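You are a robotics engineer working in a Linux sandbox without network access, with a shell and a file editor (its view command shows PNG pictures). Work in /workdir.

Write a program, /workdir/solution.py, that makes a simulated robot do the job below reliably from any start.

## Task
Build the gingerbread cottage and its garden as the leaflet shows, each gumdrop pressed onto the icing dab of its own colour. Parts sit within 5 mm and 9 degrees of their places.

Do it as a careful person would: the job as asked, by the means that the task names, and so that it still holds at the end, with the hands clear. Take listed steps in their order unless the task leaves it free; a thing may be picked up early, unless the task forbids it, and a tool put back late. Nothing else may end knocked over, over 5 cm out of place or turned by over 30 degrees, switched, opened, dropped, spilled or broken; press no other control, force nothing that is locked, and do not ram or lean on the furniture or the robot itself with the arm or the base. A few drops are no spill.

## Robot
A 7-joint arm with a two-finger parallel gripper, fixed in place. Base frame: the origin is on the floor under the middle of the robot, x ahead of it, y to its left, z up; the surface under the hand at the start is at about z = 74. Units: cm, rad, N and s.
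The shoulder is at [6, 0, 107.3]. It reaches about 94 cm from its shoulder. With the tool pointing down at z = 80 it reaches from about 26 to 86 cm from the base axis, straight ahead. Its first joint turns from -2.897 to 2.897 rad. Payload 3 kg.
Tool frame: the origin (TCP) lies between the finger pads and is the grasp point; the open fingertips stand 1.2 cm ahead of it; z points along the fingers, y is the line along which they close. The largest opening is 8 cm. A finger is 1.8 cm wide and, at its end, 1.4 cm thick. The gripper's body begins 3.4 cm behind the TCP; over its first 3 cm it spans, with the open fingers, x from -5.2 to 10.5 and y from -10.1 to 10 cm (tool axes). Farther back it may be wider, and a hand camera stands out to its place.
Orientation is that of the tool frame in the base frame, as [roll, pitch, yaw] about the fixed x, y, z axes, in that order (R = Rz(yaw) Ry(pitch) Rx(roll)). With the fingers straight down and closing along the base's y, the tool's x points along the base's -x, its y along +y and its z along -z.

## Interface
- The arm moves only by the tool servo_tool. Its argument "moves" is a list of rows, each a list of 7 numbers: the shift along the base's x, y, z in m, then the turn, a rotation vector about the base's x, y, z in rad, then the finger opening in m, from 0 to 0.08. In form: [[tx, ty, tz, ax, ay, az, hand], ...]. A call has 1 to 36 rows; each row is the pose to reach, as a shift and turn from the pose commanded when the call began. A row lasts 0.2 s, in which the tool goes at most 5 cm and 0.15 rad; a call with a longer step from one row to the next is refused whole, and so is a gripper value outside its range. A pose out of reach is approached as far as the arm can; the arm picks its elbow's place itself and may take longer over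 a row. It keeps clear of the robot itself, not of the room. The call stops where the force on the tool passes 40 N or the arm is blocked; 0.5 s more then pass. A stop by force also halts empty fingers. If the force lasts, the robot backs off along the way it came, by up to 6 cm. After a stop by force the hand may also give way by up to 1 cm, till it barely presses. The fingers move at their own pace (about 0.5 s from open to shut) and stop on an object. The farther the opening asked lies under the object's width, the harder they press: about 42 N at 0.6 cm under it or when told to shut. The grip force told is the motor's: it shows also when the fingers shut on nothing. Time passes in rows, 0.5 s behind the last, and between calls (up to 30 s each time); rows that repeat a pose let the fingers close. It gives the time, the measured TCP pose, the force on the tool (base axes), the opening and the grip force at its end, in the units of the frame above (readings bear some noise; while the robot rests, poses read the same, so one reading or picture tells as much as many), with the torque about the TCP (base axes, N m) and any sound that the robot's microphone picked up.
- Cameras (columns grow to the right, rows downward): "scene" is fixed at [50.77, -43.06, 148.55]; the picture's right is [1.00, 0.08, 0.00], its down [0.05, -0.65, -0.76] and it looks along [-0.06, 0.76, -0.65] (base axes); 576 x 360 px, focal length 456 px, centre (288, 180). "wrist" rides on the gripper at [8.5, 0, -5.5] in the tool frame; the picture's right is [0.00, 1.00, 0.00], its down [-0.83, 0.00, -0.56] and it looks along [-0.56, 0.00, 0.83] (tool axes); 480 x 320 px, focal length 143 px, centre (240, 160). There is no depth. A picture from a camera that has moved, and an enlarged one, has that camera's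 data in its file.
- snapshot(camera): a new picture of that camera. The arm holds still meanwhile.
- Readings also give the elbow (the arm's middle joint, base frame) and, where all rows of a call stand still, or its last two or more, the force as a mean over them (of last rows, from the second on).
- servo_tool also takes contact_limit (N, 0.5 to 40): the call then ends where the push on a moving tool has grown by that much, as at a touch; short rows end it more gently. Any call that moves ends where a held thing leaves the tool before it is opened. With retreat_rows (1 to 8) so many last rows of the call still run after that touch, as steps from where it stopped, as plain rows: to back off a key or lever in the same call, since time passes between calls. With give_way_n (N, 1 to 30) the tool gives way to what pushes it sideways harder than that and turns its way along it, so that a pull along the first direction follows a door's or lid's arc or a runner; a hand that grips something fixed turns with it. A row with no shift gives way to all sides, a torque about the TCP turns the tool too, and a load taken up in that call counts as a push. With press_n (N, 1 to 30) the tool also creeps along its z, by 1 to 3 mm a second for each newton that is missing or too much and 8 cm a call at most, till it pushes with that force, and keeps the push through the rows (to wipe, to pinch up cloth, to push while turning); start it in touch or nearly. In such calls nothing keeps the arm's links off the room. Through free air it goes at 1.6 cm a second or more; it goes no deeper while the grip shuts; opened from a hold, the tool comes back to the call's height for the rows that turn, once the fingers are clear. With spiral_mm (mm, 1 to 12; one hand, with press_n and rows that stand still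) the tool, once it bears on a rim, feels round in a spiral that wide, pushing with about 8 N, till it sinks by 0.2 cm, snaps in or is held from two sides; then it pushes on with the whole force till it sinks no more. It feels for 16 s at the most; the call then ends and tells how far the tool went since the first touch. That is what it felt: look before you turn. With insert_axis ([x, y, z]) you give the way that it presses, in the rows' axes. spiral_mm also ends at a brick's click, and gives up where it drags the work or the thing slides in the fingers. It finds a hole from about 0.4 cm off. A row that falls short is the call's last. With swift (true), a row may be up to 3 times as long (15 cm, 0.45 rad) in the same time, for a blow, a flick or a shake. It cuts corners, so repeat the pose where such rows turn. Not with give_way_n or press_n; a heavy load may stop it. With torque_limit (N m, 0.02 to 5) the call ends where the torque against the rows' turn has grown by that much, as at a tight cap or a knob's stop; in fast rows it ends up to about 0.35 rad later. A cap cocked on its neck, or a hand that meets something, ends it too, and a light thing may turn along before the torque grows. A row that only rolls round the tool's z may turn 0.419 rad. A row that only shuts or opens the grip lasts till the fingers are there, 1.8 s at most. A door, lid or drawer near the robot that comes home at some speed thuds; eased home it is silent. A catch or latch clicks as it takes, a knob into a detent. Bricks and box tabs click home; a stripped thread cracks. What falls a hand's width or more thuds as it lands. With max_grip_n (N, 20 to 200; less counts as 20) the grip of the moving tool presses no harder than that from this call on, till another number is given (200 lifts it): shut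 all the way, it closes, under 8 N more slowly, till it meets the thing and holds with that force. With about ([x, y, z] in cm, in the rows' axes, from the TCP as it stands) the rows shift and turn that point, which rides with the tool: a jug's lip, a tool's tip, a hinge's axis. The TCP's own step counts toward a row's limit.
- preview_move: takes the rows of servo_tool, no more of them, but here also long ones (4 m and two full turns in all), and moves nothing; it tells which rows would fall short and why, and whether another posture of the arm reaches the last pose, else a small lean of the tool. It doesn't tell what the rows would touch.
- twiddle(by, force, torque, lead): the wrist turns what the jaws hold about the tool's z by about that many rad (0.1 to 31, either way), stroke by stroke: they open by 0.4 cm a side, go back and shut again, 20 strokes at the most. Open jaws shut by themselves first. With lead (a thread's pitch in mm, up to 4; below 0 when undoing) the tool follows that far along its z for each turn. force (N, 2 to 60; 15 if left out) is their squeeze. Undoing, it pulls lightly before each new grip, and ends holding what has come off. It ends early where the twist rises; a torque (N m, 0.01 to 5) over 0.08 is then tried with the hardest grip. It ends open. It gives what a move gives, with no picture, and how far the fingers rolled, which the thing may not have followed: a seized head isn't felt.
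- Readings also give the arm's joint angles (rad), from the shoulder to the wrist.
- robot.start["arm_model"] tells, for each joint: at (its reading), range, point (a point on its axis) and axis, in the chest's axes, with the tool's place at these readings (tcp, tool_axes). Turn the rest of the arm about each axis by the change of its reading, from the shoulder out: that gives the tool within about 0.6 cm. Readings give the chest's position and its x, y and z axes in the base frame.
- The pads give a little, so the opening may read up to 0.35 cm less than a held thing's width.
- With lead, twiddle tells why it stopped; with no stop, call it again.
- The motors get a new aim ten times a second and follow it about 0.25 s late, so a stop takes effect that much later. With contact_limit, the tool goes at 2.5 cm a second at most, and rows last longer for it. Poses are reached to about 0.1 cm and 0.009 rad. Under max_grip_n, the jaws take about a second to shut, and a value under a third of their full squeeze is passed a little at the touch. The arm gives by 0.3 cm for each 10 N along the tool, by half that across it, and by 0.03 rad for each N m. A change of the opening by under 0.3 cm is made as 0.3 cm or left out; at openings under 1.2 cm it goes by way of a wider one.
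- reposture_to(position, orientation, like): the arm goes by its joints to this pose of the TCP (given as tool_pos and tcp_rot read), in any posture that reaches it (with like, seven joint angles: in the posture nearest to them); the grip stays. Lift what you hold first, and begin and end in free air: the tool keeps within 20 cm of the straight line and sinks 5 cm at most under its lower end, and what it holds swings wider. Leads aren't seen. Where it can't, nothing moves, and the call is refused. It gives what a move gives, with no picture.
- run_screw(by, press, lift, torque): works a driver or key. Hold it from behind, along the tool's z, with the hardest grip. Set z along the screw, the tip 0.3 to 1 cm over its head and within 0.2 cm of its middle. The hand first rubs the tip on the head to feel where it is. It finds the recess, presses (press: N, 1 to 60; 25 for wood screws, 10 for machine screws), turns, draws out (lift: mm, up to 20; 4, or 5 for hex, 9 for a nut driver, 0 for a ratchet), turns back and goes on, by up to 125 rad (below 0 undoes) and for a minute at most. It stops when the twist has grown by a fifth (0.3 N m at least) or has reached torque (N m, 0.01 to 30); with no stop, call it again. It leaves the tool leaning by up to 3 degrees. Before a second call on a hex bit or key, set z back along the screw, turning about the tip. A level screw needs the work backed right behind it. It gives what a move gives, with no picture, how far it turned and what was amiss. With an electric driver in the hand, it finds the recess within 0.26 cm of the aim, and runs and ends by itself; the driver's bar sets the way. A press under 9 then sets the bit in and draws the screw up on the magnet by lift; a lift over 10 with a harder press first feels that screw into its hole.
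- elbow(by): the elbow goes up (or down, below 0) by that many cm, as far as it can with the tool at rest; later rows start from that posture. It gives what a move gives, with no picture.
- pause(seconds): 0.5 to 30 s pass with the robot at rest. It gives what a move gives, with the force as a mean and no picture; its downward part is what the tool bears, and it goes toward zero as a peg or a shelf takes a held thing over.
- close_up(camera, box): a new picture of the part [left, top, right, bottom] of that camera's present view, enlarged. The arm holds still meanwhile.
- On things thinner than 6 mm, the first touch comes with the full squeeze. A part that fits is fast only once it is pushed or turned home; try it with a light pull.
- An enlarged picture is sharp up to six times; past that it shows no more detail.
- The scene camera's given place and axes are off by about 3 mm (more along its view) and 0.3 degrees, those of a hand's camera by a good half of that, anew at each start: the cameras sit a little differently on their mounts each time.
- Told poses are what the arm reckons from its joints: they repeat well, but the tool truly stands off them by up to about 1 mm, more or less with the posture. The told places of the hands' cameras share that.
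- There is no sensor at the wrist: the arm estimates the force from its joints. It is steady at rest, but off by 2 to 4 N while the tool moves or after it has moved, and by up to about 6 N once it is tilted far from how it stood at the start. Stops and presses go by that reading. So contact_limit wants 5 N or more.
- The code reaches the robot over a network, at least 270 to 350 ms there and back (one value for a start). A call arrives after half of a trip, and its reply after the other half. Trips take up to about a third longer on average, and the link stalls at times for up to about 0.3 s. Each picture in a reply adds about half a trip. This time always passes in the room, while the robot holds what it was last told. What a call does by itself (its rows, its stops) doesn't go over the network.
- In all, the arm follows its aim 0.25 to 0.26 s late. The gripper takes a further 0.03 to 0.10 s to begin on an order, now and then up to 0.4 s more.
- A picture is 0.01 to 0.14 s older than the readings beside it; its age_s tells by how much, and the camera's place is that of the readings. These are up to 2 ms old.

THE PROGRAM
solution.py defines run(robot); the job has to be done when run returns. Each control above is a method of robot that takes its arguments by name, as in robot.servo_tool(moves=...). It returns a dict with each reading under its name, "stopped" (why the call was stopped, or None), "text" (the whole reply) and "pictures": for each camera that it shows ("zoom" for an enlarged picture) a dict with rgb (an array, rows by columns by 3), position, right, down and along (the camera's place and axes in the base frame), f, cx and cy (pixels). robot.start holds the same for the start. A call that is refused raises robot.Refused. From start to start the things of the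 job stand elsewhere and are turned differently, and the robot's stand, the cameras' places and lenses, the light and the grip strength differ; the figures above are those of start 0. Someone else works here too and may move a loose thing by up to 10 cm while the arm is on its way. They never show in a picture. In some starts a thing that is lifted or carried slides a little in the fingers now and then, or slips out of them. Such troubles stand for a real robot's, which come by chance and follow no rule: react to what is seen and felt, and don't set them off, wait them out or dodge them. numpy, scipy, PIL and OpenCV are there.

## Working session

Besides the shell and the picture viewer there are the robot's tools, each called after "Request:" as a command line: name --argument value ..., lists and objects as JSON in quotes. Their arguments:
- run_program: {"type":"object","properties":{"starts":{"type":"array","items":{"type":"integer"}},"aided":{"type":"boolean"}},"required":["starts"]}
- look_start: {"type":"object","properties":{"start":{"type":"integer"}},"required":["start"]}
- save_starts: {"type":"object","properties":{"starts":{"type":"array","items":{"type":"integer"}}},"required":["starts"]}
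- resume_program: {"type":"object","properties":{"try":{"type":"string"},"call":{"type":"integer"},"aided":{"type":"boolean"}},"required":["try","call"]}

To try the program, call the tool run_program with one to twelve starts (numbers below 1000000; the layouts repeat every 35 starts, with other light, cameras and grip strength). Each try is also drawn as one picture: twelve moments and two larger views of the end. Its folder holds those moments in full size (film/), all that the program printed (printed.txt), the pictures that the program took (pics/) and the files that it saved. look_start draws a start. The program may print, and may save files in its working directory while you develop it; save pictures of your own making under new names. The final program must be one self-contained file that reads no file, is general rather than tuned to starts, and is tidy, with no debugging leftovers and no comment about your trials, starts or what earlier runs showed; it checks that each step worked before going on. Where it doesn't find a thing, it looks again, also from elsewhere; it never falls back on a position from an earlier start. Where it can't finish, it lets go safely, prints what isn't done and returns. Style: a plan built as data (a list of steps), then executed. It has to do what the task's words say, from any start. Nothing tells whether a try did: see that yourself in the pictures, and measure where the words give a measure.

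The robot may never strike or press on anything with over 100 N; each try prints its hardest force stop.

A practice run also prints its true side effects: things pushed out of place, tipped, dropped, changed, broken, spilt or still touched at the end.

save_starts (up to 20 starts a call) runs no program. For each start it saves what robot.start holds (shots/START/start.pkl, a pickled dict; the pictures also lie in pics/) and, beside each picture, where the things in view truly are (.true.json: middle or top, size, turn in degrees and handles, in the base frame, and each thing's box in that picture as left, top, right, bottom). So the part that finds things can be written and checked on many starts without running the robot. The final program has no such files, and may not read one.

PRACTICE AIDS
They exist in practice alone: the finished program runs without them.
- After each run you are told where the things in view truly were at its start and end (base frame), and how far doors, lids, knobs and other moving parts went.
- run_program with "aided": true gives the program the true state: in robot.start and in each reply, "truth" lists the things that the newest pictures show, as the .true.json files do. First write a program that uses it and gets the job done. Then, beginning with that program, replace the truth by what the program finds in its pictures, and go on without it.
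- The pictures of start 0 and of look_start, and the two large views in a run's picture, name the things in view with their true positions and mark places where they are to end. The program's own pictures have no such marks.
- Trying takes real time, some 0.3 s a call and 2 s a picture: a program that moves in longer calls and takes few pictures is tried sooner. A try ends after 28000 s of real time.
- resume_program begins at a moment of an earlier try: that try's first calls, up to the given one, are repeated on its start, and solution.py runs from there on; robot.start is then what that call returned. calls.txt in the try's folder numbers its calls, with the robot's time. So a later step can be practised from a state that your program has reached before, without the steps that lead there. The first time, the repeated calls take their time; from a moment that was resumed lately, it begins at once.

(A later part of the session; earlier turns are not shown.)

```bash
cd /workdir && cat src/c_view.py
```

```text
# ------------------------------------------------------------------ pictures

# log(red / green), log(blue / green), their spread, least and most brightness, all against the board's white
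COLOURS = {
    "table": (0.07, -0.34, 0.06, 0.3, 2), "tray": (-0.42, 0.24, 0.2, 0.2, 2), "white": (0, 0, 0.06, 0.55, 2),
    "paper": (0.02, -0.09, 0.06, 0.45, 2), "dark": (-0.09, 0.05, 0.14, 0, 0.38), "biscuit": (0.48, -0.47, 0.11, 0.12, 2),
    "pink": (0.45, 0.19, 0.11, 0.3, 2), "wafer": (0.24, -0.5, 0.06, 0.3, 2), "fir": (-0.5, -0.48, 0.15, 0.08, 2),
    "red": (1.1, 0.0, 0.25, 0.2, 2), "yellow": (0.18, -1.25, 0.25, 0.3, 2), "green": (-0.75, -0.64, 0.2, 0.2, 2),
    "purple": (0.53, 0.68, 0.2, 0.15, 2), "foil": (0, 0.04, 0.06, 0.3, 2),
}
MOUNT = shift(8.5, 0, -5.56) @ rot(y=-0.597) @ rot(z=np.pi / 2)


def strangeness(rgb, colour):
    """How many spreads the white-balanced pixels lie from the colour."""
    red, blue, spread, least, most = COLOURS[colour]
    logs = np.log(rgb + 0.01)
    bright = rgb.max(-1)
    hue = np.hypot(logs[..., 0] - logs[..., 1] - red, (logs[..., 2] - logs[..., 1] - blue) / 1.3) / spread
    return np.hypot(hue, np.maximum(np.maximum(least - bright, bright - most), 0) / 0.06)


def likeness(rgb, colour):
    return 1 / (1 + (strangeness(rgb, colour) / 1.7) ** 4)


class View:
    """One picture of the wrist camera, white-balanced, with the camera's corrected pose."""

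    def __init__(self, picture, white, amend, gap):
        self.told = shift(*picture["position"])
        axes = np.array([picture[key] for key in ("right", "down", "along")]).T
        self.told[:3, :3] = Rotation.from_matrix(axes).as_matrix()
        self.f, self.centre = picture["f"], np.array([picture["cx"], picture["cy"]]) - 0.5
        self.rgb = (np.asarray(picture["rgb"]) / white).astype(np.float32)
        self.T = self.told @ amend
        self.tool = self.told @ inv(MOUNT)
        boxes = hand_boxes(gap)[:9] + [-0.15, 0.15, -0.05, 0.05, -0.1, 0.15]
        self.hand = [block("white", *box).placed(self.tool) for box in boxes]

    @property
    def eye(self):
        return self.T[:3, 3]

    def project(self, points):
        local = apply(inv(self.T), points)
        return self.centre + self.f * local[..., :2] / np.maximum(local[..., 2:], 0.05)

    def sample(self, pixels):
        pixels = pixels.astype(np.float32)
        return cv2.remap(self.rgb, pixels[..., 0], pixels[..., 1], cv2.INTER_LINEAR, borderValue=(1, 0, 1))

    def shows(self, points, blockers=(), border=5):
        pixels = self.project(points)
        seen = ((pixels > border) & (pixels < np.array(self.rgb.shape[1::-1]) - border)).all(1)
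        for prism in [*blockers, *self.hand]:
            seen[seen] = ~prism.hides(self.eye, points[seen])
        return seen

    def top_view(self, centre, half, scale):
        """The level plane through centre as this picture shows it: rows along y, columns along x."""
        steps = (np.arange(2 * half + 1) - half) / scale
        return self.sample(self.project(centre + np.dstack([*np.meshgrid(steps, steps), np.zeros((len(steps),) * 2)])))


def stencil(prisms, eye, centre, half, scale):
    """Which prism, counted from 1, the top view round centre would show at each pixel."""
    labels = np.zeros((2 * half + 1,) * 2, np.uint8)
    floor = prisms[0].rings[..., 2].max()
    for label, prism in enumerate(prisms, 1):
        rings = prism.rings.copy()
        if label > 1:
            rings[..., 2] = np.maximum(rings[..., 2], floor)
        flat = eye + (rings - eye) * ((centre[2] - eye[2]) / np.minimum(rings[..., 2:] - eye[2], -1))
        low, high = np.round(((flat - centre)[..., :2] * scale + half) * 16).astype(np.int32)
        for polygon in (low, high, *np.stack([low, high, np.roll(high, -1, 0), np.roll(low, -1, 0)], 1)):
            cv2.fillPoly(labels, [polygon], label, shift=4)
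    return labels


def match(view, prisms, near, radius, yaws, scale, taken):
    """The best score, and its pose, of the prisms' coloured silhouette over places round near and the yaws."""
    corners = np.concatenate([prism.rings.reshape(-1, 3) for prism in prisms])
    centre = near + UP * prisms[0].rings[..., 2].max()
    slant = np.linalg.norm((view.eye - near)[:2]) / (view.eye[2] - near[2])
    size = 1.25 * np.linalg.norm(corners[:, :2], axis=1).max() + np.ptp(corners[:, 2]) * min(slant, 1.5) + 1.5
    half, span = int(size * scale), int(np.ceil(radius * scale))
    top = view.top_view(centre, half + span, scale)
    colours = np.array([""] + [prism.colour for prism in prisms])
    maps = {colour: likeness(top, colour) for colour in set(colours[1:])}
    ground = np.maximum(likeness(top, "table"), likeness(top, "tray")) - maps[colours[1]]
    steps = (np.arange(2 * span + 1) - span) / scale
    places = near[:2] + np.dstack(np.meshgrid(steps, steps))
    barred = np.zeros(places.shape[:2], bool)
    for T, extent in taken:
        barred |= (np.abs((places - T[:2, 3]) @ rot(z=yaw_of(T))[:2, :2]) < extent).all(2)
    best = (-1.0, shift(*near))
    for yaw in yaws:
        labels = stencil([prism.placed(shift(*near) @ rot(z=yaw)) for prism in prisms], view.eye, centre, half, scale)
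        away = cv2.distanceTransform((labels == 0).astype(np.uint8), cv2.DIST_L2, 3)
        ring = ((away > 0) & (away <= max(0.7 * scale, 2))).astype(np.float32)
        masks = {colour: (colours[labels] == colour).astype(np.float32) for colour in maps}
        weights = {colour: mask.sum() ** 0.3 for colour, mask in masks.items() if mask.any()}
        body = sum(cv2.matchTemplate(maps[colour], masks[colour] * (weight / masks[colour].sum()), cv2.TM_CCORR)
                   for colour, weight in weights.items()) / sum(weights.values())
        scores = body * (1 + cv2.matchTemplate(ground, ring / ring.sum(), cv2.TM_CCORR)) / 2
        scores[barred] = -1
        where = np.unravel_index(scores.argmax(), scores.shape)
        if scores[where] > best[0]:
            best = (float(scores[where]), shift(*places[where], near[2]) @ rot(z=yaw))
    return best


def search(view, prisms, near, radius, yaws, scale, taken=()):
    """Looks for a thing that stands within radius of near, but not in the `taken` rectangles (pose, half size)."""
    score, T = match(view, prisms, near, radius, yaws, scale, taken)
    if np.linalg.norm(T[:3, 3] - near) > 3:
        score, T = match(view, prisms, T[:3, 3], 4, yaws, scale, taken)
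    fine = yaw_of(T) + np.arange(-3, 4) * 0.035 if len(yaws) > 1 else yaws
    return match(view, prisms, T[:3, 3], 1.2, fine, 2 * scale, taken)


def trace(view, shape, T, reach, blockers):
    """For the marks in view: their points, their normals in the picture and up to three edges found along those."""
    points, along, first, second = (shape.marks @ T[:3, :3].T).transpose(1, 0, 2)
    points = points + T[:3, 3]
    sight = unit(view.eye - points)
    facing = np.sort([(first * sight).sum(1), (second * sight).sum(1)], 0)
    outline = facing[0] <= 0
    crease = (facing[0] > 0.2) & ((first * second).sum(1) < 0.6)
    keep = (facing[1] > 0) & (outline | crease) & (np.abs((along * sight).sum(1)) < 0.995)
    outward = unit(first + second)
    keep[keep] = view.shows((points + 0.1 * outward + 0.05 * sight)[keep], [*shape.placed(T), *blockers])
    for prism in blockers:
        alike = keep & outline & (shape.colours == prism.colour)
        if alike.any():
            keep[alike] = ~prism.hides(view.eye, (points + 0.06 * outward - 25 * sight)[alike])
    if not keep.any():
        return None
    points, along, outward, outline, colours = (a[keep] for a in (points, along, outward, outline, shape.colours))
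    pixels = view.project(points)
    tangent = unit(view.project(points + 0.01 * along) - pixels)
    normal = tangent[:, ::-1] * [1, -1]
    normal *= np.sign(((view.project(points + 0.01 * outward) - pixels) * normal).sum(1))[:, None]
    zoom = view.f / apply(inv(view.T), points)[:, 2]
    limit = np.clip(reach * zoom, 2.0, 45)
    steps = np.arange(-np.ceil(limit.max()) - 4, np.ceil(limit.max()) + 4.1, 0.5)
    lines = pixels[:, None] + steps[:, None] * normal[:, None]
    profile = sum(view.sample(lines + side * tangent[:, None]) for side in (-1.2, 0, 1.2)) / 3
    smooth = ndimage.gaussian_filter1d(profile, 1.5, axis=1)
    slope = np.linalg.norm(ndimage.gaussian_filter1d(profile, 1.8, axis=1, order=1), axis=2)
    strange = np.zeros_like(slope)
    for colour in set(colours):
        strange[colours == colour] = strangeness(smooth[colours == colour], colour)
    light = smooth.mean(2)
    inside, outside = np.roll(strange, 5, 1), np.roll(strange, -5, 1)
    drop = np.where((colours == "white")[:, None], (np.roll(light, 4, 1) - np.roll(light, -4, 1)) * 25, outside - inside)
    suits = np.where(outline[:, None], np.clip(drop / 2, 0, 1), 0.5 * (outside < 2.2)) * (inside < 2.6)
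    peak = (slope > np.roll(slope, 1, 1)) & (slope >= np.roll(slope, -1, 1)) & (np.abs(steps) <= limit[:, None])
    merit = peak * suits * np.clip(slope / 0.03 - 0.2, 0, 1) ** 0.5 * (1 + np.minimum(slope, 0.1) * 5) / 1.5
    rows, picks = np.arange(len(points))[:, None], np.clip(np.argsort(-merit, 1)[:, :3], 1, len(steps) - 2)
    a, b, c = (slope[rows, picks + k] for k in (-1, 0, 1))
    offsets = steps[picks] + 0.5 * np.clip(0.5 * (a - c) / (a - 2 * b + c - 1e-9), -1, 1)
    return dict(points=shape.marks[keep, 0], normal=normal, zoom=zoom, noise=np.hypot(0.35, 0.015 * zoom), outline=outline,
                merit=merit[rows, picks], found=(pixels * normal).sum(1)[:, None] + offsets)


def misfit(view, sighting, T, tolerance, swell=0.0):
    """Each mark's distance from the likeliest edge, in units of its noise, and the weight that it earns."""
    noise = sighting["noise"][:, None]
    expected = (view.project(apply(T, sighting["points"])) * sighting["normal"]).sum(1)[:, None]
    gaps = expected + swell * noise * sighting["outline"][:, None] - sighting["found"]
    weights = sighting["merit"] / (1 + (gaps / np.hypot(1.5 * noise, tolerance * sighting["zoom"][:, None])) ** 2) ** 2
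    rows, picks = np.arange(len(gaps)), weights.argmax(1)
    return (gaps / noise)[rows, picks], weights[rows, picks]


def adjust(views, shape, place, slack, reach, blockers=(), blur=1.0):
    """Fits numbers, expected within slack of zero, so that the shape's edges meet those in the pictures.

    place(numbers, view) gives the shape's pose for a view. Blur may swell the outline a little in each picture.
    Returns the numbers and the share of the outline that was found.
    """
    count = len(slack)
    slack = np.r_[slack, np.full(len(views), blur)]
    numbers = np.zeros(len(slack))
    for scope in (reach, reach / 2, min(reach / 4, 0.1)):
        sightings = [(k, view, trace(view, shape, place(numbers[:count], view), scope, blockers))
                     for k, view in enumerate(views, count)]
        sightings = [entry for entry in sightings if entry[2]]
        for tolerance in scope * np.array([0.8, 0.5, 0.3, 0.15, 0.1]):
            normal, pull = np.eye(len(slack)), -numbers / slack
            for k, view, sighting in sightings:
                gaps, weights = misfit(view, sighting, place(numbers[:count], view), tolerance, numbers[k])
                tries = numbers[:count] + 1e-3 * np.r_[np.zeros((1, count)), np.diag(slack[:count])]
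                pixels = np.array([view.project(apply(place(row, view), sighting["points"])) for row in tries])
                slopes = np.zeros((len(gaps), len(slack)))
                slopes[:, :count] = (((pixels[1:] - pixels[0]) * sighting["normal"]).sum(2) * 1e3 / sighting["noise"]).T
                slopes[:, k] = sighting["outline"] * blur
                weights = weights * min(1, 40 / len(gaps)) / (1 + (tolerance / 0.06) ** 2)
                normal += slopes.T @ (slopes * weights[:, None])
                pull -= slopes.T @ (gaps * weights)
            numbers = numbers + slack * np.linalg.solve(normal, pull)
    hits = []
    for k, view, sighting in sightings:
        gaps, weights = misfit(view, sighting, place(numbers[:count], view), 0.03, numbers[k])
        hits += list(((np.abs(gaps) < 3.5) & (weights > 0.01))[sighting["outline"]])
    return numbers[:count], sum(hits) / max(len(hits), 12)


def fit(views, shape, T, slack, reach, blockers=()):
    """The shape's pose near T; slack is how far it may be shifted along and turned about its own axes."""
    numbers, share = adjust(views, shape, lambda x, view: T @ pose(x[:3], x[3:]), slack, reach, blockers)
    return T @ pose(numbers[:3], numbers[3:]), share


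def slide(view, shape, hold, blockers):
    """How far a held part has slid out along the fingers, going by the ends of its outline."""
    slides = np.arange(-0.1, 1.0, 0.025)
    sighting = trace(view, shape, view.tool @ shift(z=0.35) @ hold, 0.7, blockers)
    if sighting is None:
        return 0.0
    expected = np.array([(view.project(apply(view.tool @ shift(z=z) @ hold, sighting["points"])) * sighting["normal"]).sum(1)
                         for z in slides])
    rate = np.abs(expected[-1] - expected[0]) / np.ptp(slides) + 1e-6
    gaps = (expected[..., None] - sighting["found"]) / rate[:, None]
    votes = (sighting["merit"] / (1 + (gaps / 0.08) ** 2) ** 2).max(2)
    scores = votes[:, sighting["outline"] & (rate > 0.3 * sighting["zoom"])].sum(1)
    return slides[scores.argmax()] if scores.max() > scores[np.abs(slides) < 0.13].max() + 0.9 else 0.0


class Camera:
    """The wrist camera. Every picture also tells the arm where its commanded pose really lies."""

    def __init__(self, arm):
        self.arm = arm
        self.white = np.array([200.0, 200.0, 195.0])
        self.amend = np.eye(4)
        self.lens = View(arm.robot.start["pictures"]["wrist"], self.white, self.amend, arm.gap)

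    def shoot(self, points):
        """A picture that is enlarged to just hold the points."""
        size = np.array(self.lens.rgb.shape[1::-1], float)
        self.lens.T = self.arm.aim @ MOUNT
        pixels = np.clip(self.lens.project(points), 0, size)
        half = size * np.clip(1.12 * (np.ptp(pixels, axis=0) / size).max(), 1 / 6, 1) / 2
        middle = np.clip((pixels.min(0) + pixels.max(0)) / 2, half, size - half)
        reply = self.arm.robot.close_up(camera="wrist", box=[float(v) for v in (*middle - half, *middle + half)])
        view = View(reply["pictures"]["zoom"], self.white, self.amend, self.arm.gap)
        self.arm.rebase(view.tool)
        return view

    def balance(self, view, whites):
        """Takes these colours of the picture as white, in it and from now on."""
        tint = np.median(whites, 0)
        view.rgb /= tint
        self.white = self.white * tint

    def calibrate(self):
        """Finds how the camera sits on its mount from where it sees the finger pads."""
        gap = self.arm.jaws(3.0)
        view = self.shoot(apply(self.arm.aim, 1.2 * pads(gap).cloud))
        view.hand = view.hand[2:]
        numbers, share = adjust([view], pads(gap), lambda x, _: view.told @ inv(pose(x[:3], x[3:])) @ inv(MOUNT),
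                                [0.15] * 3 + [0.002] * 3, 0.4)
        if share > 0.5:
            self.amend = pose(numbers[:3], numbers[3:])
        return share > 0.5
```

```bash
cd /workdir && cat src/d_scene.py src/e_plan.py
```

```text
# ------------------------------------------------------------------ what is where

FULL_TURN = np.arange(45) * 2 * np.pi / 45
# how a thing is searched for: its yaws, pixels per cm, and the slack of its fit (shifts and turns, in its own axes)
SEARCH = {
    "board": (FULL_TURN, 1.6, [0.5, 0.5, 0.02, 0.001, 0.001, 0.04]),
    "rack": (FULL_TURN, 2.0, [0.5, 0.5, 0.02, 0.001, 0.001, 0.04]),
    "roof": (FULL_TURN[:23], 3.0, [0.5, 0.5, 0.2, 0.02, 0.02, 0.05]),
    "wafer": (FULL_TURN[:23], 3.5, [0.5, 0.5, 0.3, 0.001, 0.03, 0.05]),
    "gumdrop": ([0.0], 5.0, [0.5, 0.5, 0.3, 0.001, 0.001, 0.001]),
}
LEVELS = {"board": TABLE + 2, "rack": TABLE}
IN_RACK = [0.4, 0.2, 0.03, 0.03, 0.004, 0.02]


class Thing:
    """A thing with its pose, which rides with its carrier: the rack that it stands in, or the board."""

    def __init__(self, name, carrier=None, local=None):
        self.name, self.kind, self.shape = name, name.split()[-1], SHAPES[name]
        self.carrier, self.local = carrier, local
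        self.on_edge = any(name == part for content in RACKS.values() for part, _ in content)
        self.step = None  # the one that has placed it

    @property
    def T(self):
        if self.carrier is None:
            return self.local
        return None if self.carrier.T is None else self.carrier.T @ self.local

    @T.setter
    def T(self, T):
        self.local = T if self.carrier is None else inv(self.carrier.T) @ T

    @property
    def cloud(self):
        return apply(self.T, self.shape.cloud)


def box_round(point, half, height=0.0):
    return point + np.array(list(itertools.product((-half, half), (-half, half), (-height, height))))


def clearance(tool, boxes, cloud):
    """How far each of the boxes, given in the tool's frame, is from the cloud and the table."""
    local = apply(inv(tool), cloud)
    local = local[((local > boxes[:, 0::2].min(0) - 3) & (local < boxes[:, 1::2].max(0) + 3)).all(1), None]
    beyond = np.maximum(boxes[:, 0::2] - local, local - boxes[:, 1::2])
    distance = np.linalg.norm(np.maximum(beyond, 0), axis=2) + np.minimum(beyond.max(2), 0)
    lowest = np.minimum(boxes[:, 0::2] * tool[2, :3], boxes[:, 1::2] * tool[2, :3]).sum(1) + tool[2, 3]
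    return np.minimum(distance.min(0, initial=3.0), lowest - TABLE)


class Scene:
    """Knows the things on the table, finds them and moves the hand about between them."""

    def __init__(self, robot):
        self.arm = Arm(robot)
        self.camera = Camera(self.arm)
        self.board, self.leaflet = Thing("board"), Thing("leaflet")
        self.things = [self.board, self.leaflet]
        for name, content in RACKS.items():
            rack = Thing(name)
            self.things += [rack] + [Thing(part, rack, shift(0, y, 0.8)) for part, y in content]
        self.things += [Thing(name) for name in ("roof", "roof", "wafer", *(colour + " gumdrop" for colour in DABS))]
        self.held, self.hold = None, np.eye(4)

    def others(self, *without):
        return [thing for thing in self.things if thing.T is not None and thing is not self.held and thing not in without]

    def obstacles(self, *without):
        return np.concatenate([np.zeros((0, 3))] + [thing.cloud for thing in self.others(*without)])

    def blockers(self, thing):
        """The prisms that may hide a part of the thing from the camera."""
        near = self.arm.aim[:3, 3] if thing is self.held else thing.T[:3, 3]
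        prisms = [prism for other in self.others(thing) if np.linalg.norm((other.T[:3, 3] - near)[:2]) < 28
                  for prism in other.shape.placed(other.T) if prism.high - prism.low > 0.02]
        if self.held not in (None, thing):
            prisms += self.held.shape.placed(self.arm.aim @ self.hold)
        return prisms

    def boxes(self):
        """The hand with what it holds."""
        boxes = hand_boxes(self.arm.gap)
        if self.held:
            cloud = apply(self.hold, self.held.shape.cloud)
            boxes = np.r_[boxes, [np.c_[cloud.min(0), cloud.max(0)].ravel()]]
        return boxes

    def route(self, goal):
        """Poses up, across and down to the goal, high enough to pass over everything and within reach."""
        arm, cloud, boxes, routes = self.arm, self.obstacles(), self.boxes(), []
        joints = arm.solve(goal)
        for rise, inward in itertools.product(np.arange(0, 41, 2), (0, 4, 9)):
            height = min(arm.aim[2, 3], goal[2, 3]) + rise
            start, end = (shift(z=max(0, height - T[2, 3])) @ T for T in (arm.aim, goal))
            way = arm.arc(start, end, joints, inward)
            if rise == 40 or all(clearance(T, boxes, cloud).min() > 2.5 for T in [start, way[-1], *way]):
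                routes.append(arm.line(arm.aim, start, 2.5) + [start] + way + arm.line(end, goal, 2.5))
                if all(arm.solve(T) is not None for T in way[1:-1:2]):
                    return routes[-1]
                if len(routes) == 6:
                    break
        return routes[0]

    def untwist(self):
        """Goes by the joints to a plain posture higher up, if one of the ways there keeps clear of everything."""
        arm, cloud, boxes, options = self.arm, self.obstacles(), self.boxes(), []
        upright = shift(*arm.aim[:3, 3]) @ hand_down(arm.stance(arm.aim)[2])
        for height, T in itertools.product((25, 32, 39), (arm.aim, upright)):
            T = shift(z=max(0, TABLE + height - T[2, 3])) @ T
            joints = arm.solve(T)
            if joints is not None and abs(joints[2]) < 0.4 and abs(joints[4]) < 1.0:
                way = [arm.forward(arm.joints + share * (joints - arm.joints))[0] for share in np.linspace(0, 1, 25)]
                options.append((min(clearance(tool, boxes, cloud).min() for tool in way), T, joints))
        room, T, joints = max(options, key=lambda option: option[0], default=(0, None, None))
        self.note("untwist", room, arm.joints, joints)
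        if room > 1.5:
            with contextlib.suppress(arm.robot.Refused):
                arm.reposture(T, joints)

    def travel(self, goal):
        arm, stop = self.arm, None
        for _ in range(3):
            if stop or (arm.twisted() and not self.held):
                arm.move(shift(z=np.clip(TABLE + 20 - arm.aim[2, 3], 0, 6)) @ arm.aim, step=2.0)
                self.untwist()
            stop = arm.follow(self.route(goal))
            if stop != "fell short":
                break
            self.note("short", arm.joints, (arm.tool - goal)[:3, 3])
        if stop:
            raise Trouble(f"the arm was stopped on its way ({stop})")

    def viewpoints(self, point, height, slant=0.0, facing=None):
        """Poses from which the camera looks at the point, the handiest first, each from another side."""
        arm, cloud, boxes, found = self.arm, self.obstacles(), self.boxes(), []
        headings = arm.azimuth(point) + np.arange(4) * np.pi / 2 if facing is None else facing
        for heading in headings:
            for tilt, more, extra in ((-0.3, 0, 0), (-0.3, 0, 6), (0, 0.3, 0), (0.2, 0.5, 0), (-0.6, -0.3, 0), (0, 0.4, 8)):
                eye = point + (height + extra) * (UP - np.tan(slant + more) * rot(z=heading)[:3, 0])
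                T = shift(*eye) @ hand_down(heading, tilt + 0.7 * slant) @ shift(*-MOUNT[:3, 3])
                q = arm.solve(T)
                if slant + more < 1 and q is not None and q[3] > 1.0 and clearance(T, boxes, cloud).min() > 2.5:
                    found.append((abs(q[6] - arm.joints[6]) + 5 * abs(more) + 0.1 * extra, T))
                    break
        return [T for _, T in sorted(found, key=lambda pair: pair[0])]

    def spot(self, thing, view, near, radius):
        """Searches the picture for the thing, with all that it carries. Returns a score and the pose."""
        yaws, scale, _ = SEARCH[thing.kind]
        prisms = thing.shape.prisms + [prism for other in self.things if other.carrier is thing and other is not self.held
                                       for prism in other.shape.placed(other.local)]
        taken = [(other.T, other.shape.high[:2] + min(thing.shape.high[:2]) / 2) for other in self.others(thing)
                 if other.kind in ("board", "rack") or other.name == thing.name]
        return search(view, prisms, np.r_[near[:2], LEVELS.get(thing.kind, TABLE)], radius, yaws, scale, taken)

    def refit(self, thing, views, reach, slack=None, enough=0.5):
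        """Fits the thing's pose to the pictures. Returns whether it is there."""
        slack = SEARCH[thing.kind][2] if slack is None else slack
        T = shift(*thing.T[:2, 3], LEVELS[thing.kind]) @ rot(z=yaw_of(thing.T)) if thing.kind in LEVELS else thing.T
        T, share = fit(views, thing.shape, T, slack, reach, self.blockers(thing))
        self.note("refit", thing.name, share, (inv(thing.T) @ T)[:3, 3], rotvec(inv(thing.T) @ T))
        if share > enough:
            thing.T = T
        return share > enough

    def turn_right_way(self, rack, view):
        """A rack looks the same either way round, so the outlines of the biscuits in it decide."""
        def agreement(T):
            rack.T = T
            return sum(fit([view], part.shape, part.T, IN_RACK, 0.5, self.blockers(part))[1]
                       for part in self.others() if part.carrier is rack)

        rack.T = max((rack.T, rack.T @ rot(z=np.pi)), key=agreement)

    def sweep(self, azimuth, offsets):
        """Pictures from high up, at these angles round the shoulder."""
        for offset in offsets:
            point = self.arm.polar(azimuth + offset, 60, TABLE)
            self.travel(shift(*point + 42 * UP) @ hand_down(azimuth + offset + np.pi / 2, -0.3) @ shift(*-MOUNT[:3, 3]))
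            yield self.camera.shoot(apply(shift(*point) @ rot(z=azimuth + offset), box_round(0, 1) * [32, 20, 0]))

    def survey(self):
        """Finds the board, where the fixed camera points or else anywhere in reach, and then all the rest."""
        arm, fixed = self.arm, self.arm.robot.start["pictures"]["scene"]
        focus = np.array(fixed["position"]) + np.array(fixed["along"]) * (TABLE - fixed["position"][2]) / fixed["along"][2]
        arm.move(shift(z=max(0, TABLE + 32 - arm.aim[2, 3])) @ arm.aim)
        for view in self.sweep(arm.azimuth(focus), (0, -0.4, 0.4, 0.8, -0.8, -1.2)):
            palest = view.rgb.min(2)
            self.camera.balance(view, view.rgb[palest >= np.percentile(palest, 97)])
            score, T = self.spot(self.board, view, view.eye, 26)
            if score > 0.33:
                self.board.T = T
                if self.refit(self.board, [view], 1.0):
                    break
        else:
            raise Trouble("the cake board isn't in sight")
        icing = apply(self.board.T, np.mgrid[-13:13.1, -10:10.1, 0:1].reshape(3, -1).T)
        self.camera.balance(view, view.sample(view.project(icing)[None])[0])
        calibrated, views = self.camera.calibrate(), []
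        for view in self.sweep(arm.azimuth(self.board.T[:3, 3]), (-0.7, -0.35, 0, 0.35, 0.7)):
            views.append(view)
            calibrated = calibrated or self.camera.calibrate()
        self.find_leaflet()
        for thing in self.things[2:]:
            if thing.carrier is None:
                score, T = max((self.spot(thing, view, view.eye, 32) for view in views), key=lambda pair: pair[0])
                thing.T = T if score > 0.4 else None
                self.note("survey", thing.name, score, T[:3, 3])

    def find_leaflet(self):
        """The leaflet stands behind the board and is only in the way; its foot tells where."""
        arm, middle = self.arm, self.board.T[:3, 3]
        azimuth = arm.azimuth(middle)
        near = arm.polar(azimuth, arm.radius(middle) + 24, TABLE)
        self.travel(shift(*arm.polar(azimuth, arm.radius(middle) - 5, TABLE + 36)) @ hand_down(azimuth, -0.1))
        view = self.camera.shoot(box_round(near, 34))
        foot = Prism("paper", rectangle(-21, 21, 0, 4), -0.3, 0, self.leaflet.shape.prisms[0].frame)
        score, T = search(view, [foot], near, 12, azimuth - np.pi / 2 + np.arange(-5, 6) * 0.14, 1.5)
        self.note("leaflet", score, T[:3, 3], self.camera.white, self.camera.amend[:3, 3])
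        if score > 0.25:
            self.leaflet.T = T
            self.refit(self.leaflet, [view], 2.0, [2, 2, 0.05, 0.003, 0.003, 0.1])

    def locate(self, thing):
        """Finds a thing on the table afresh: where it last was, from two sides, then all over. Returns the picture."""
        for wide in (False, True):
            if wide:
                views = self.sweep(self.arm.azimuth(self.board.T[:3, 3]), (0.9, 0.55, 0.2, -0.15, -0.5, -0.85))
                score, T = max((self.spot(thing, view, view.eye, 34) for view in views), key=lambda pair: pair[0])
                thing.T = T if score > 0.3 else None
            if thing.T is None:
                continue
            near, size = thing.T[:3, 3], max(thing.shape.high[:2])
            for viewpoint in self.viewpoints(near, 22 + size)[:2]:
                self.travel(viewpoint)
                view = self.camera.shoot(box_round(near, 8 + size / 2))
                score, T = self.spot(thing, view, near, 12)
                self.note("spot", thing.name, score, T[:3, 3] - near)
                if score > 0.4:
                    thing.T = T
                    if self.refit(thing, [view], 0.7):
                        if thing.kind == "rack":
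                            self.turn_right_way(thing, view)
                        return view
        raise Trouble(f"the {thing.name} isn't in sight")

    def examine(self, thing):
        """Measures a part that should stand in its rack or on the board, a biscuit by its face. Returns the picture."""
        middle, expected, blockers = apply(thing.T, thing.shape.middle), thing.T, self.blockers(thing)
        marks = apply(expected, thing.shape.marks[:, 0] + 0.1 * unit(thing.shape.marks[:, 2:].sum(1)))

        def hidden(T):
            return np.any([prism.hides((T @ MOUNT)[:3, 3], marks) for prism in blockers], 0).mean().round(1)

        if thing.on_edge:
            viewpoints = self.viewpoints(middle, 19, 0.65, yaw_of(expected) + np.pi / 2 + np.array([0, np.pi, 0.5, np.pi - 0.5]))
            slack, starts = [0.5, 0.1, 0.4, 0.04, 0.08, 0.03], [shift(), shift(z=1), shift(1.3), shift(-1.3)]
            starts += [shift(-2 * tilt, 0, 0.5) @ rot(y=tilt) for tilt in (0.2, -0.2, 0.4, -0.4)]
        else:
            viewpoints = self.viewpoints(middle, 19, 0.65) if thing.kind == "gumdrop" else self.viewpoints(middle, 22)
            slack, starts = [0.6, 0.6, 0.15, 0.03, 0.05, 0.08], [shift(), shift(1.2), shift(-1.2), shift(y=1.2), shift(y=-1.2)]
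        for viewpoint in sorted(viewpoints, key=hidden)[:2]:
            self.travel(viewpoint)
            view = self.camera.shoot(np.r_[thing.cloud, box_round(middle, 5, 3)])
            self.refit(thing.carrier, [view], 0.4, [0.1, 0.1, 0.02, 0.001, 0.001, 0.003])
            blockers, best = self.blockers(thing), (None, 0.6)
            for start in starts:
                best = max(best, fit([view], thing.shape, thing.T @ start, slack, 0.9, blockers), key=lambda pair: pair[1])
                if best[1] > 0.8:
                    break
            if best[0] is not None:
                self.note("examine", best[1], (inv(thing.T) @ best[0])[:3, 3], rotvec(inv(thing.T) @ best[0]))
                thing.T = best[0]
                return view
        raise Trouble(f"the {thing.name} isn't where it should be")


# ------------------------------------------------------------------ the plan

Grip = namedtuple("Grip", "holds opening squeeze width turns")
# depth: how far the part sinks in; play: how far the hand may end short; corner: the one that enters a slot first
Way = namedtuple("Way", "entry descent depth play corner press", defaults=(0.0, 0.7, None, False))
# onto: the biscuits that the part locks into, if they are still free to lean
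Step = namedtuple("Step", "part goal way onto", defaults=(None,))

LEANS = np.arange(-5, 6) * 0.15


def holds(xs, zs, headings=(np.pi,), tilts=LEANS, rolls=(0,), cost=0.0, off_centre=0.015):
    """Poses of the tool in a part's axes, with the pads' middle at x, z; the first of each is the best liked."""
    return [(cost + off_centre * x ** 2 + 0.3 * abs(z - zs[0]) + 2 * abs(roll),
             shift(x, 0, z) @ hand_down(heading, tilt) @ rot(x=roll) @ shift(z=-0.3))
            for x, z, heading, tilt, roll in itertools.product(xs, zs, headings, tilts, rolls)]


def by_faces(xs, zs, opening=1.5, ends=()):
    options = holds(xs, zs, (np.pi, 0), off_centre=0.25) + holds(ends, zs[::2], (np.pi, 0), LEANS / 4, off_centre=0.25)
    return Grip(options, opening, (1.0, 0.46), 0.6, 2)


# opening and squeeze: what the jaws are asked for in turn (a short last stroke spares a biscuit);
# width: of the part between them; turns: the ways round in which it is the same
GRIPS = {
    "wall": by_faces([0], [6.35]),
    "window gable": by_faces([0], [8.7, 9.2]),
    "doorway gable": by_faces([0], [8.7, 9.2]),
    "door": by_faces([0, 0.6, -0.6], [4.75, 5.0, 5.25], 1.3),
    "forked tree": by_faces([0], [7.2, 7.6]),
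    "pointed tree": by_faces([0], [8.2]),
    "fence": by_faces([0, 0.75, -0.75, 1.5, -1.5, 2.2, -2.2], [3.65, 3.3, 3.9], ends=[2.8, -2.8]),
    "roof": Grip(holds([0], [1.85], tilts=LEANS + 0.05) + holds([0], [1.85], tilts=LEANS - 0.05)
                 + holds([0], [2.0], (np.pi / 2,), cost=0.3), 2.5, (1.44,), 1.66, 2),
    "wafer": Grip(holds([0, 2.5, -2.5, 4.5, -4.5], [1.12, 1.35], rolls=(0, 0.13, -0.13, 0.24, -0.24)), 2.4, (1.2,), 1.4, 2),
    **{colour + " gumdrop": Grip(holds([0], [1.42, 1.65]), 3.2, (1.75,), 2.0, 24) for colour in DABS},
}


def into_slot(shape, goal):
    """One corner of the foot enters first and is pushed against the slot's end, which guides the other corner in.

    The part drops the last bit, as bending snaps it.
    """
    reach = np.abs(shape.cloud[shape.cloud[:, 2] < 0.1, 0]).max()
    slant = np.clip(0.3 / reach, 0.08, 0.22)

    def corner(inward, height, tilt):
        return goal @ shift(reach - inward, 0, height) @ rot(y=tilt) @ shift(-reach)

    descent = [corner(0.3, 0.6, slant), corner(-0.2, 0.6, slant), corner(-0.25, 0.55, 0.65 * slant),
               corner(-0.3, 0.45, 0.3 * slant), goal @ shift(0.3, 0, 0.33) @ rot(y=-0.12 / shape.high[2])]
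    return Way(corner(0.3, 1.35, slant), descent, 1.0, 0.125, np.array([reach, 0, 0]))


def over_notches(top, depth):
    """Down from above the other biscuits' top; at depth the notches begin to close round the biscuits."""
    def way(_, goal):
        return Way(shift(z=top + 0.8) @ goal, [shift(z=depth + 0.3) @ goal, shift(z=0.2) @ goal], depth, 1.0)

    return way


def onto_rests(_, goal):
    return Way(shift(z=1.7) @ goal, [shift(z=0.22) @ goal])


def onto_icing(_, goal):
    return Way(shift(z=1.2) @ goal, [shift(z=0.05) @ goal], press=True)


def slot(index):
    x, y, half_x, half_y = SLOTS[index]
    return shift(x, y, -1.0) @ rot(z=np.pi / 2 * (half_y > half_x))


def roof(side):
    """A panel on the gables' slopes, against the stops at the eaves."""
    return HOUSE @ rot(z=side) @ shift(6.56, 0, 4.48) @ rot(y=np.radians(40)) @ shift(-4.15)


HOUSE = shift(-4.5, 3.5)
PLAN = [
    Step("wall", slot(0), into_slot),
    Step("wall", slot(1), into_slot),
    Step("window gable", HOUSE @ shift(y=4.8), over_notches(5.9, 2.9), "wall"),
    Step("doorway gable", HOUSE @ shift(y=-4.8), over_notches(5.9, 2.9)),
    Step("door", slot(2), into_slot),
    Step("roof", roof(0), onto_rests),
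    Step("roof", roof(np.pi), onto_rests),
    Step("wafer", HOUSE @ shift(z=9.9) @ rot(z=np.pi / 2), onto_rests),
    Step("forked tree", slot(3), into_slot),
    Step("pointed tree", slot(3) @ shift(z=1.0) @ rot(z=np.pi / 2), over_notches(7.0, 3.4), "forked tree"),
    Step("fence", slot(4), into_slot),
    Step("fence", slot(5), into_slot),
    *(Step(colour + " gumdrop", shift(*DABS[colour], 0.3), onto_icing) for colour in ("red", "yellow", "green", "purple")),
]
```

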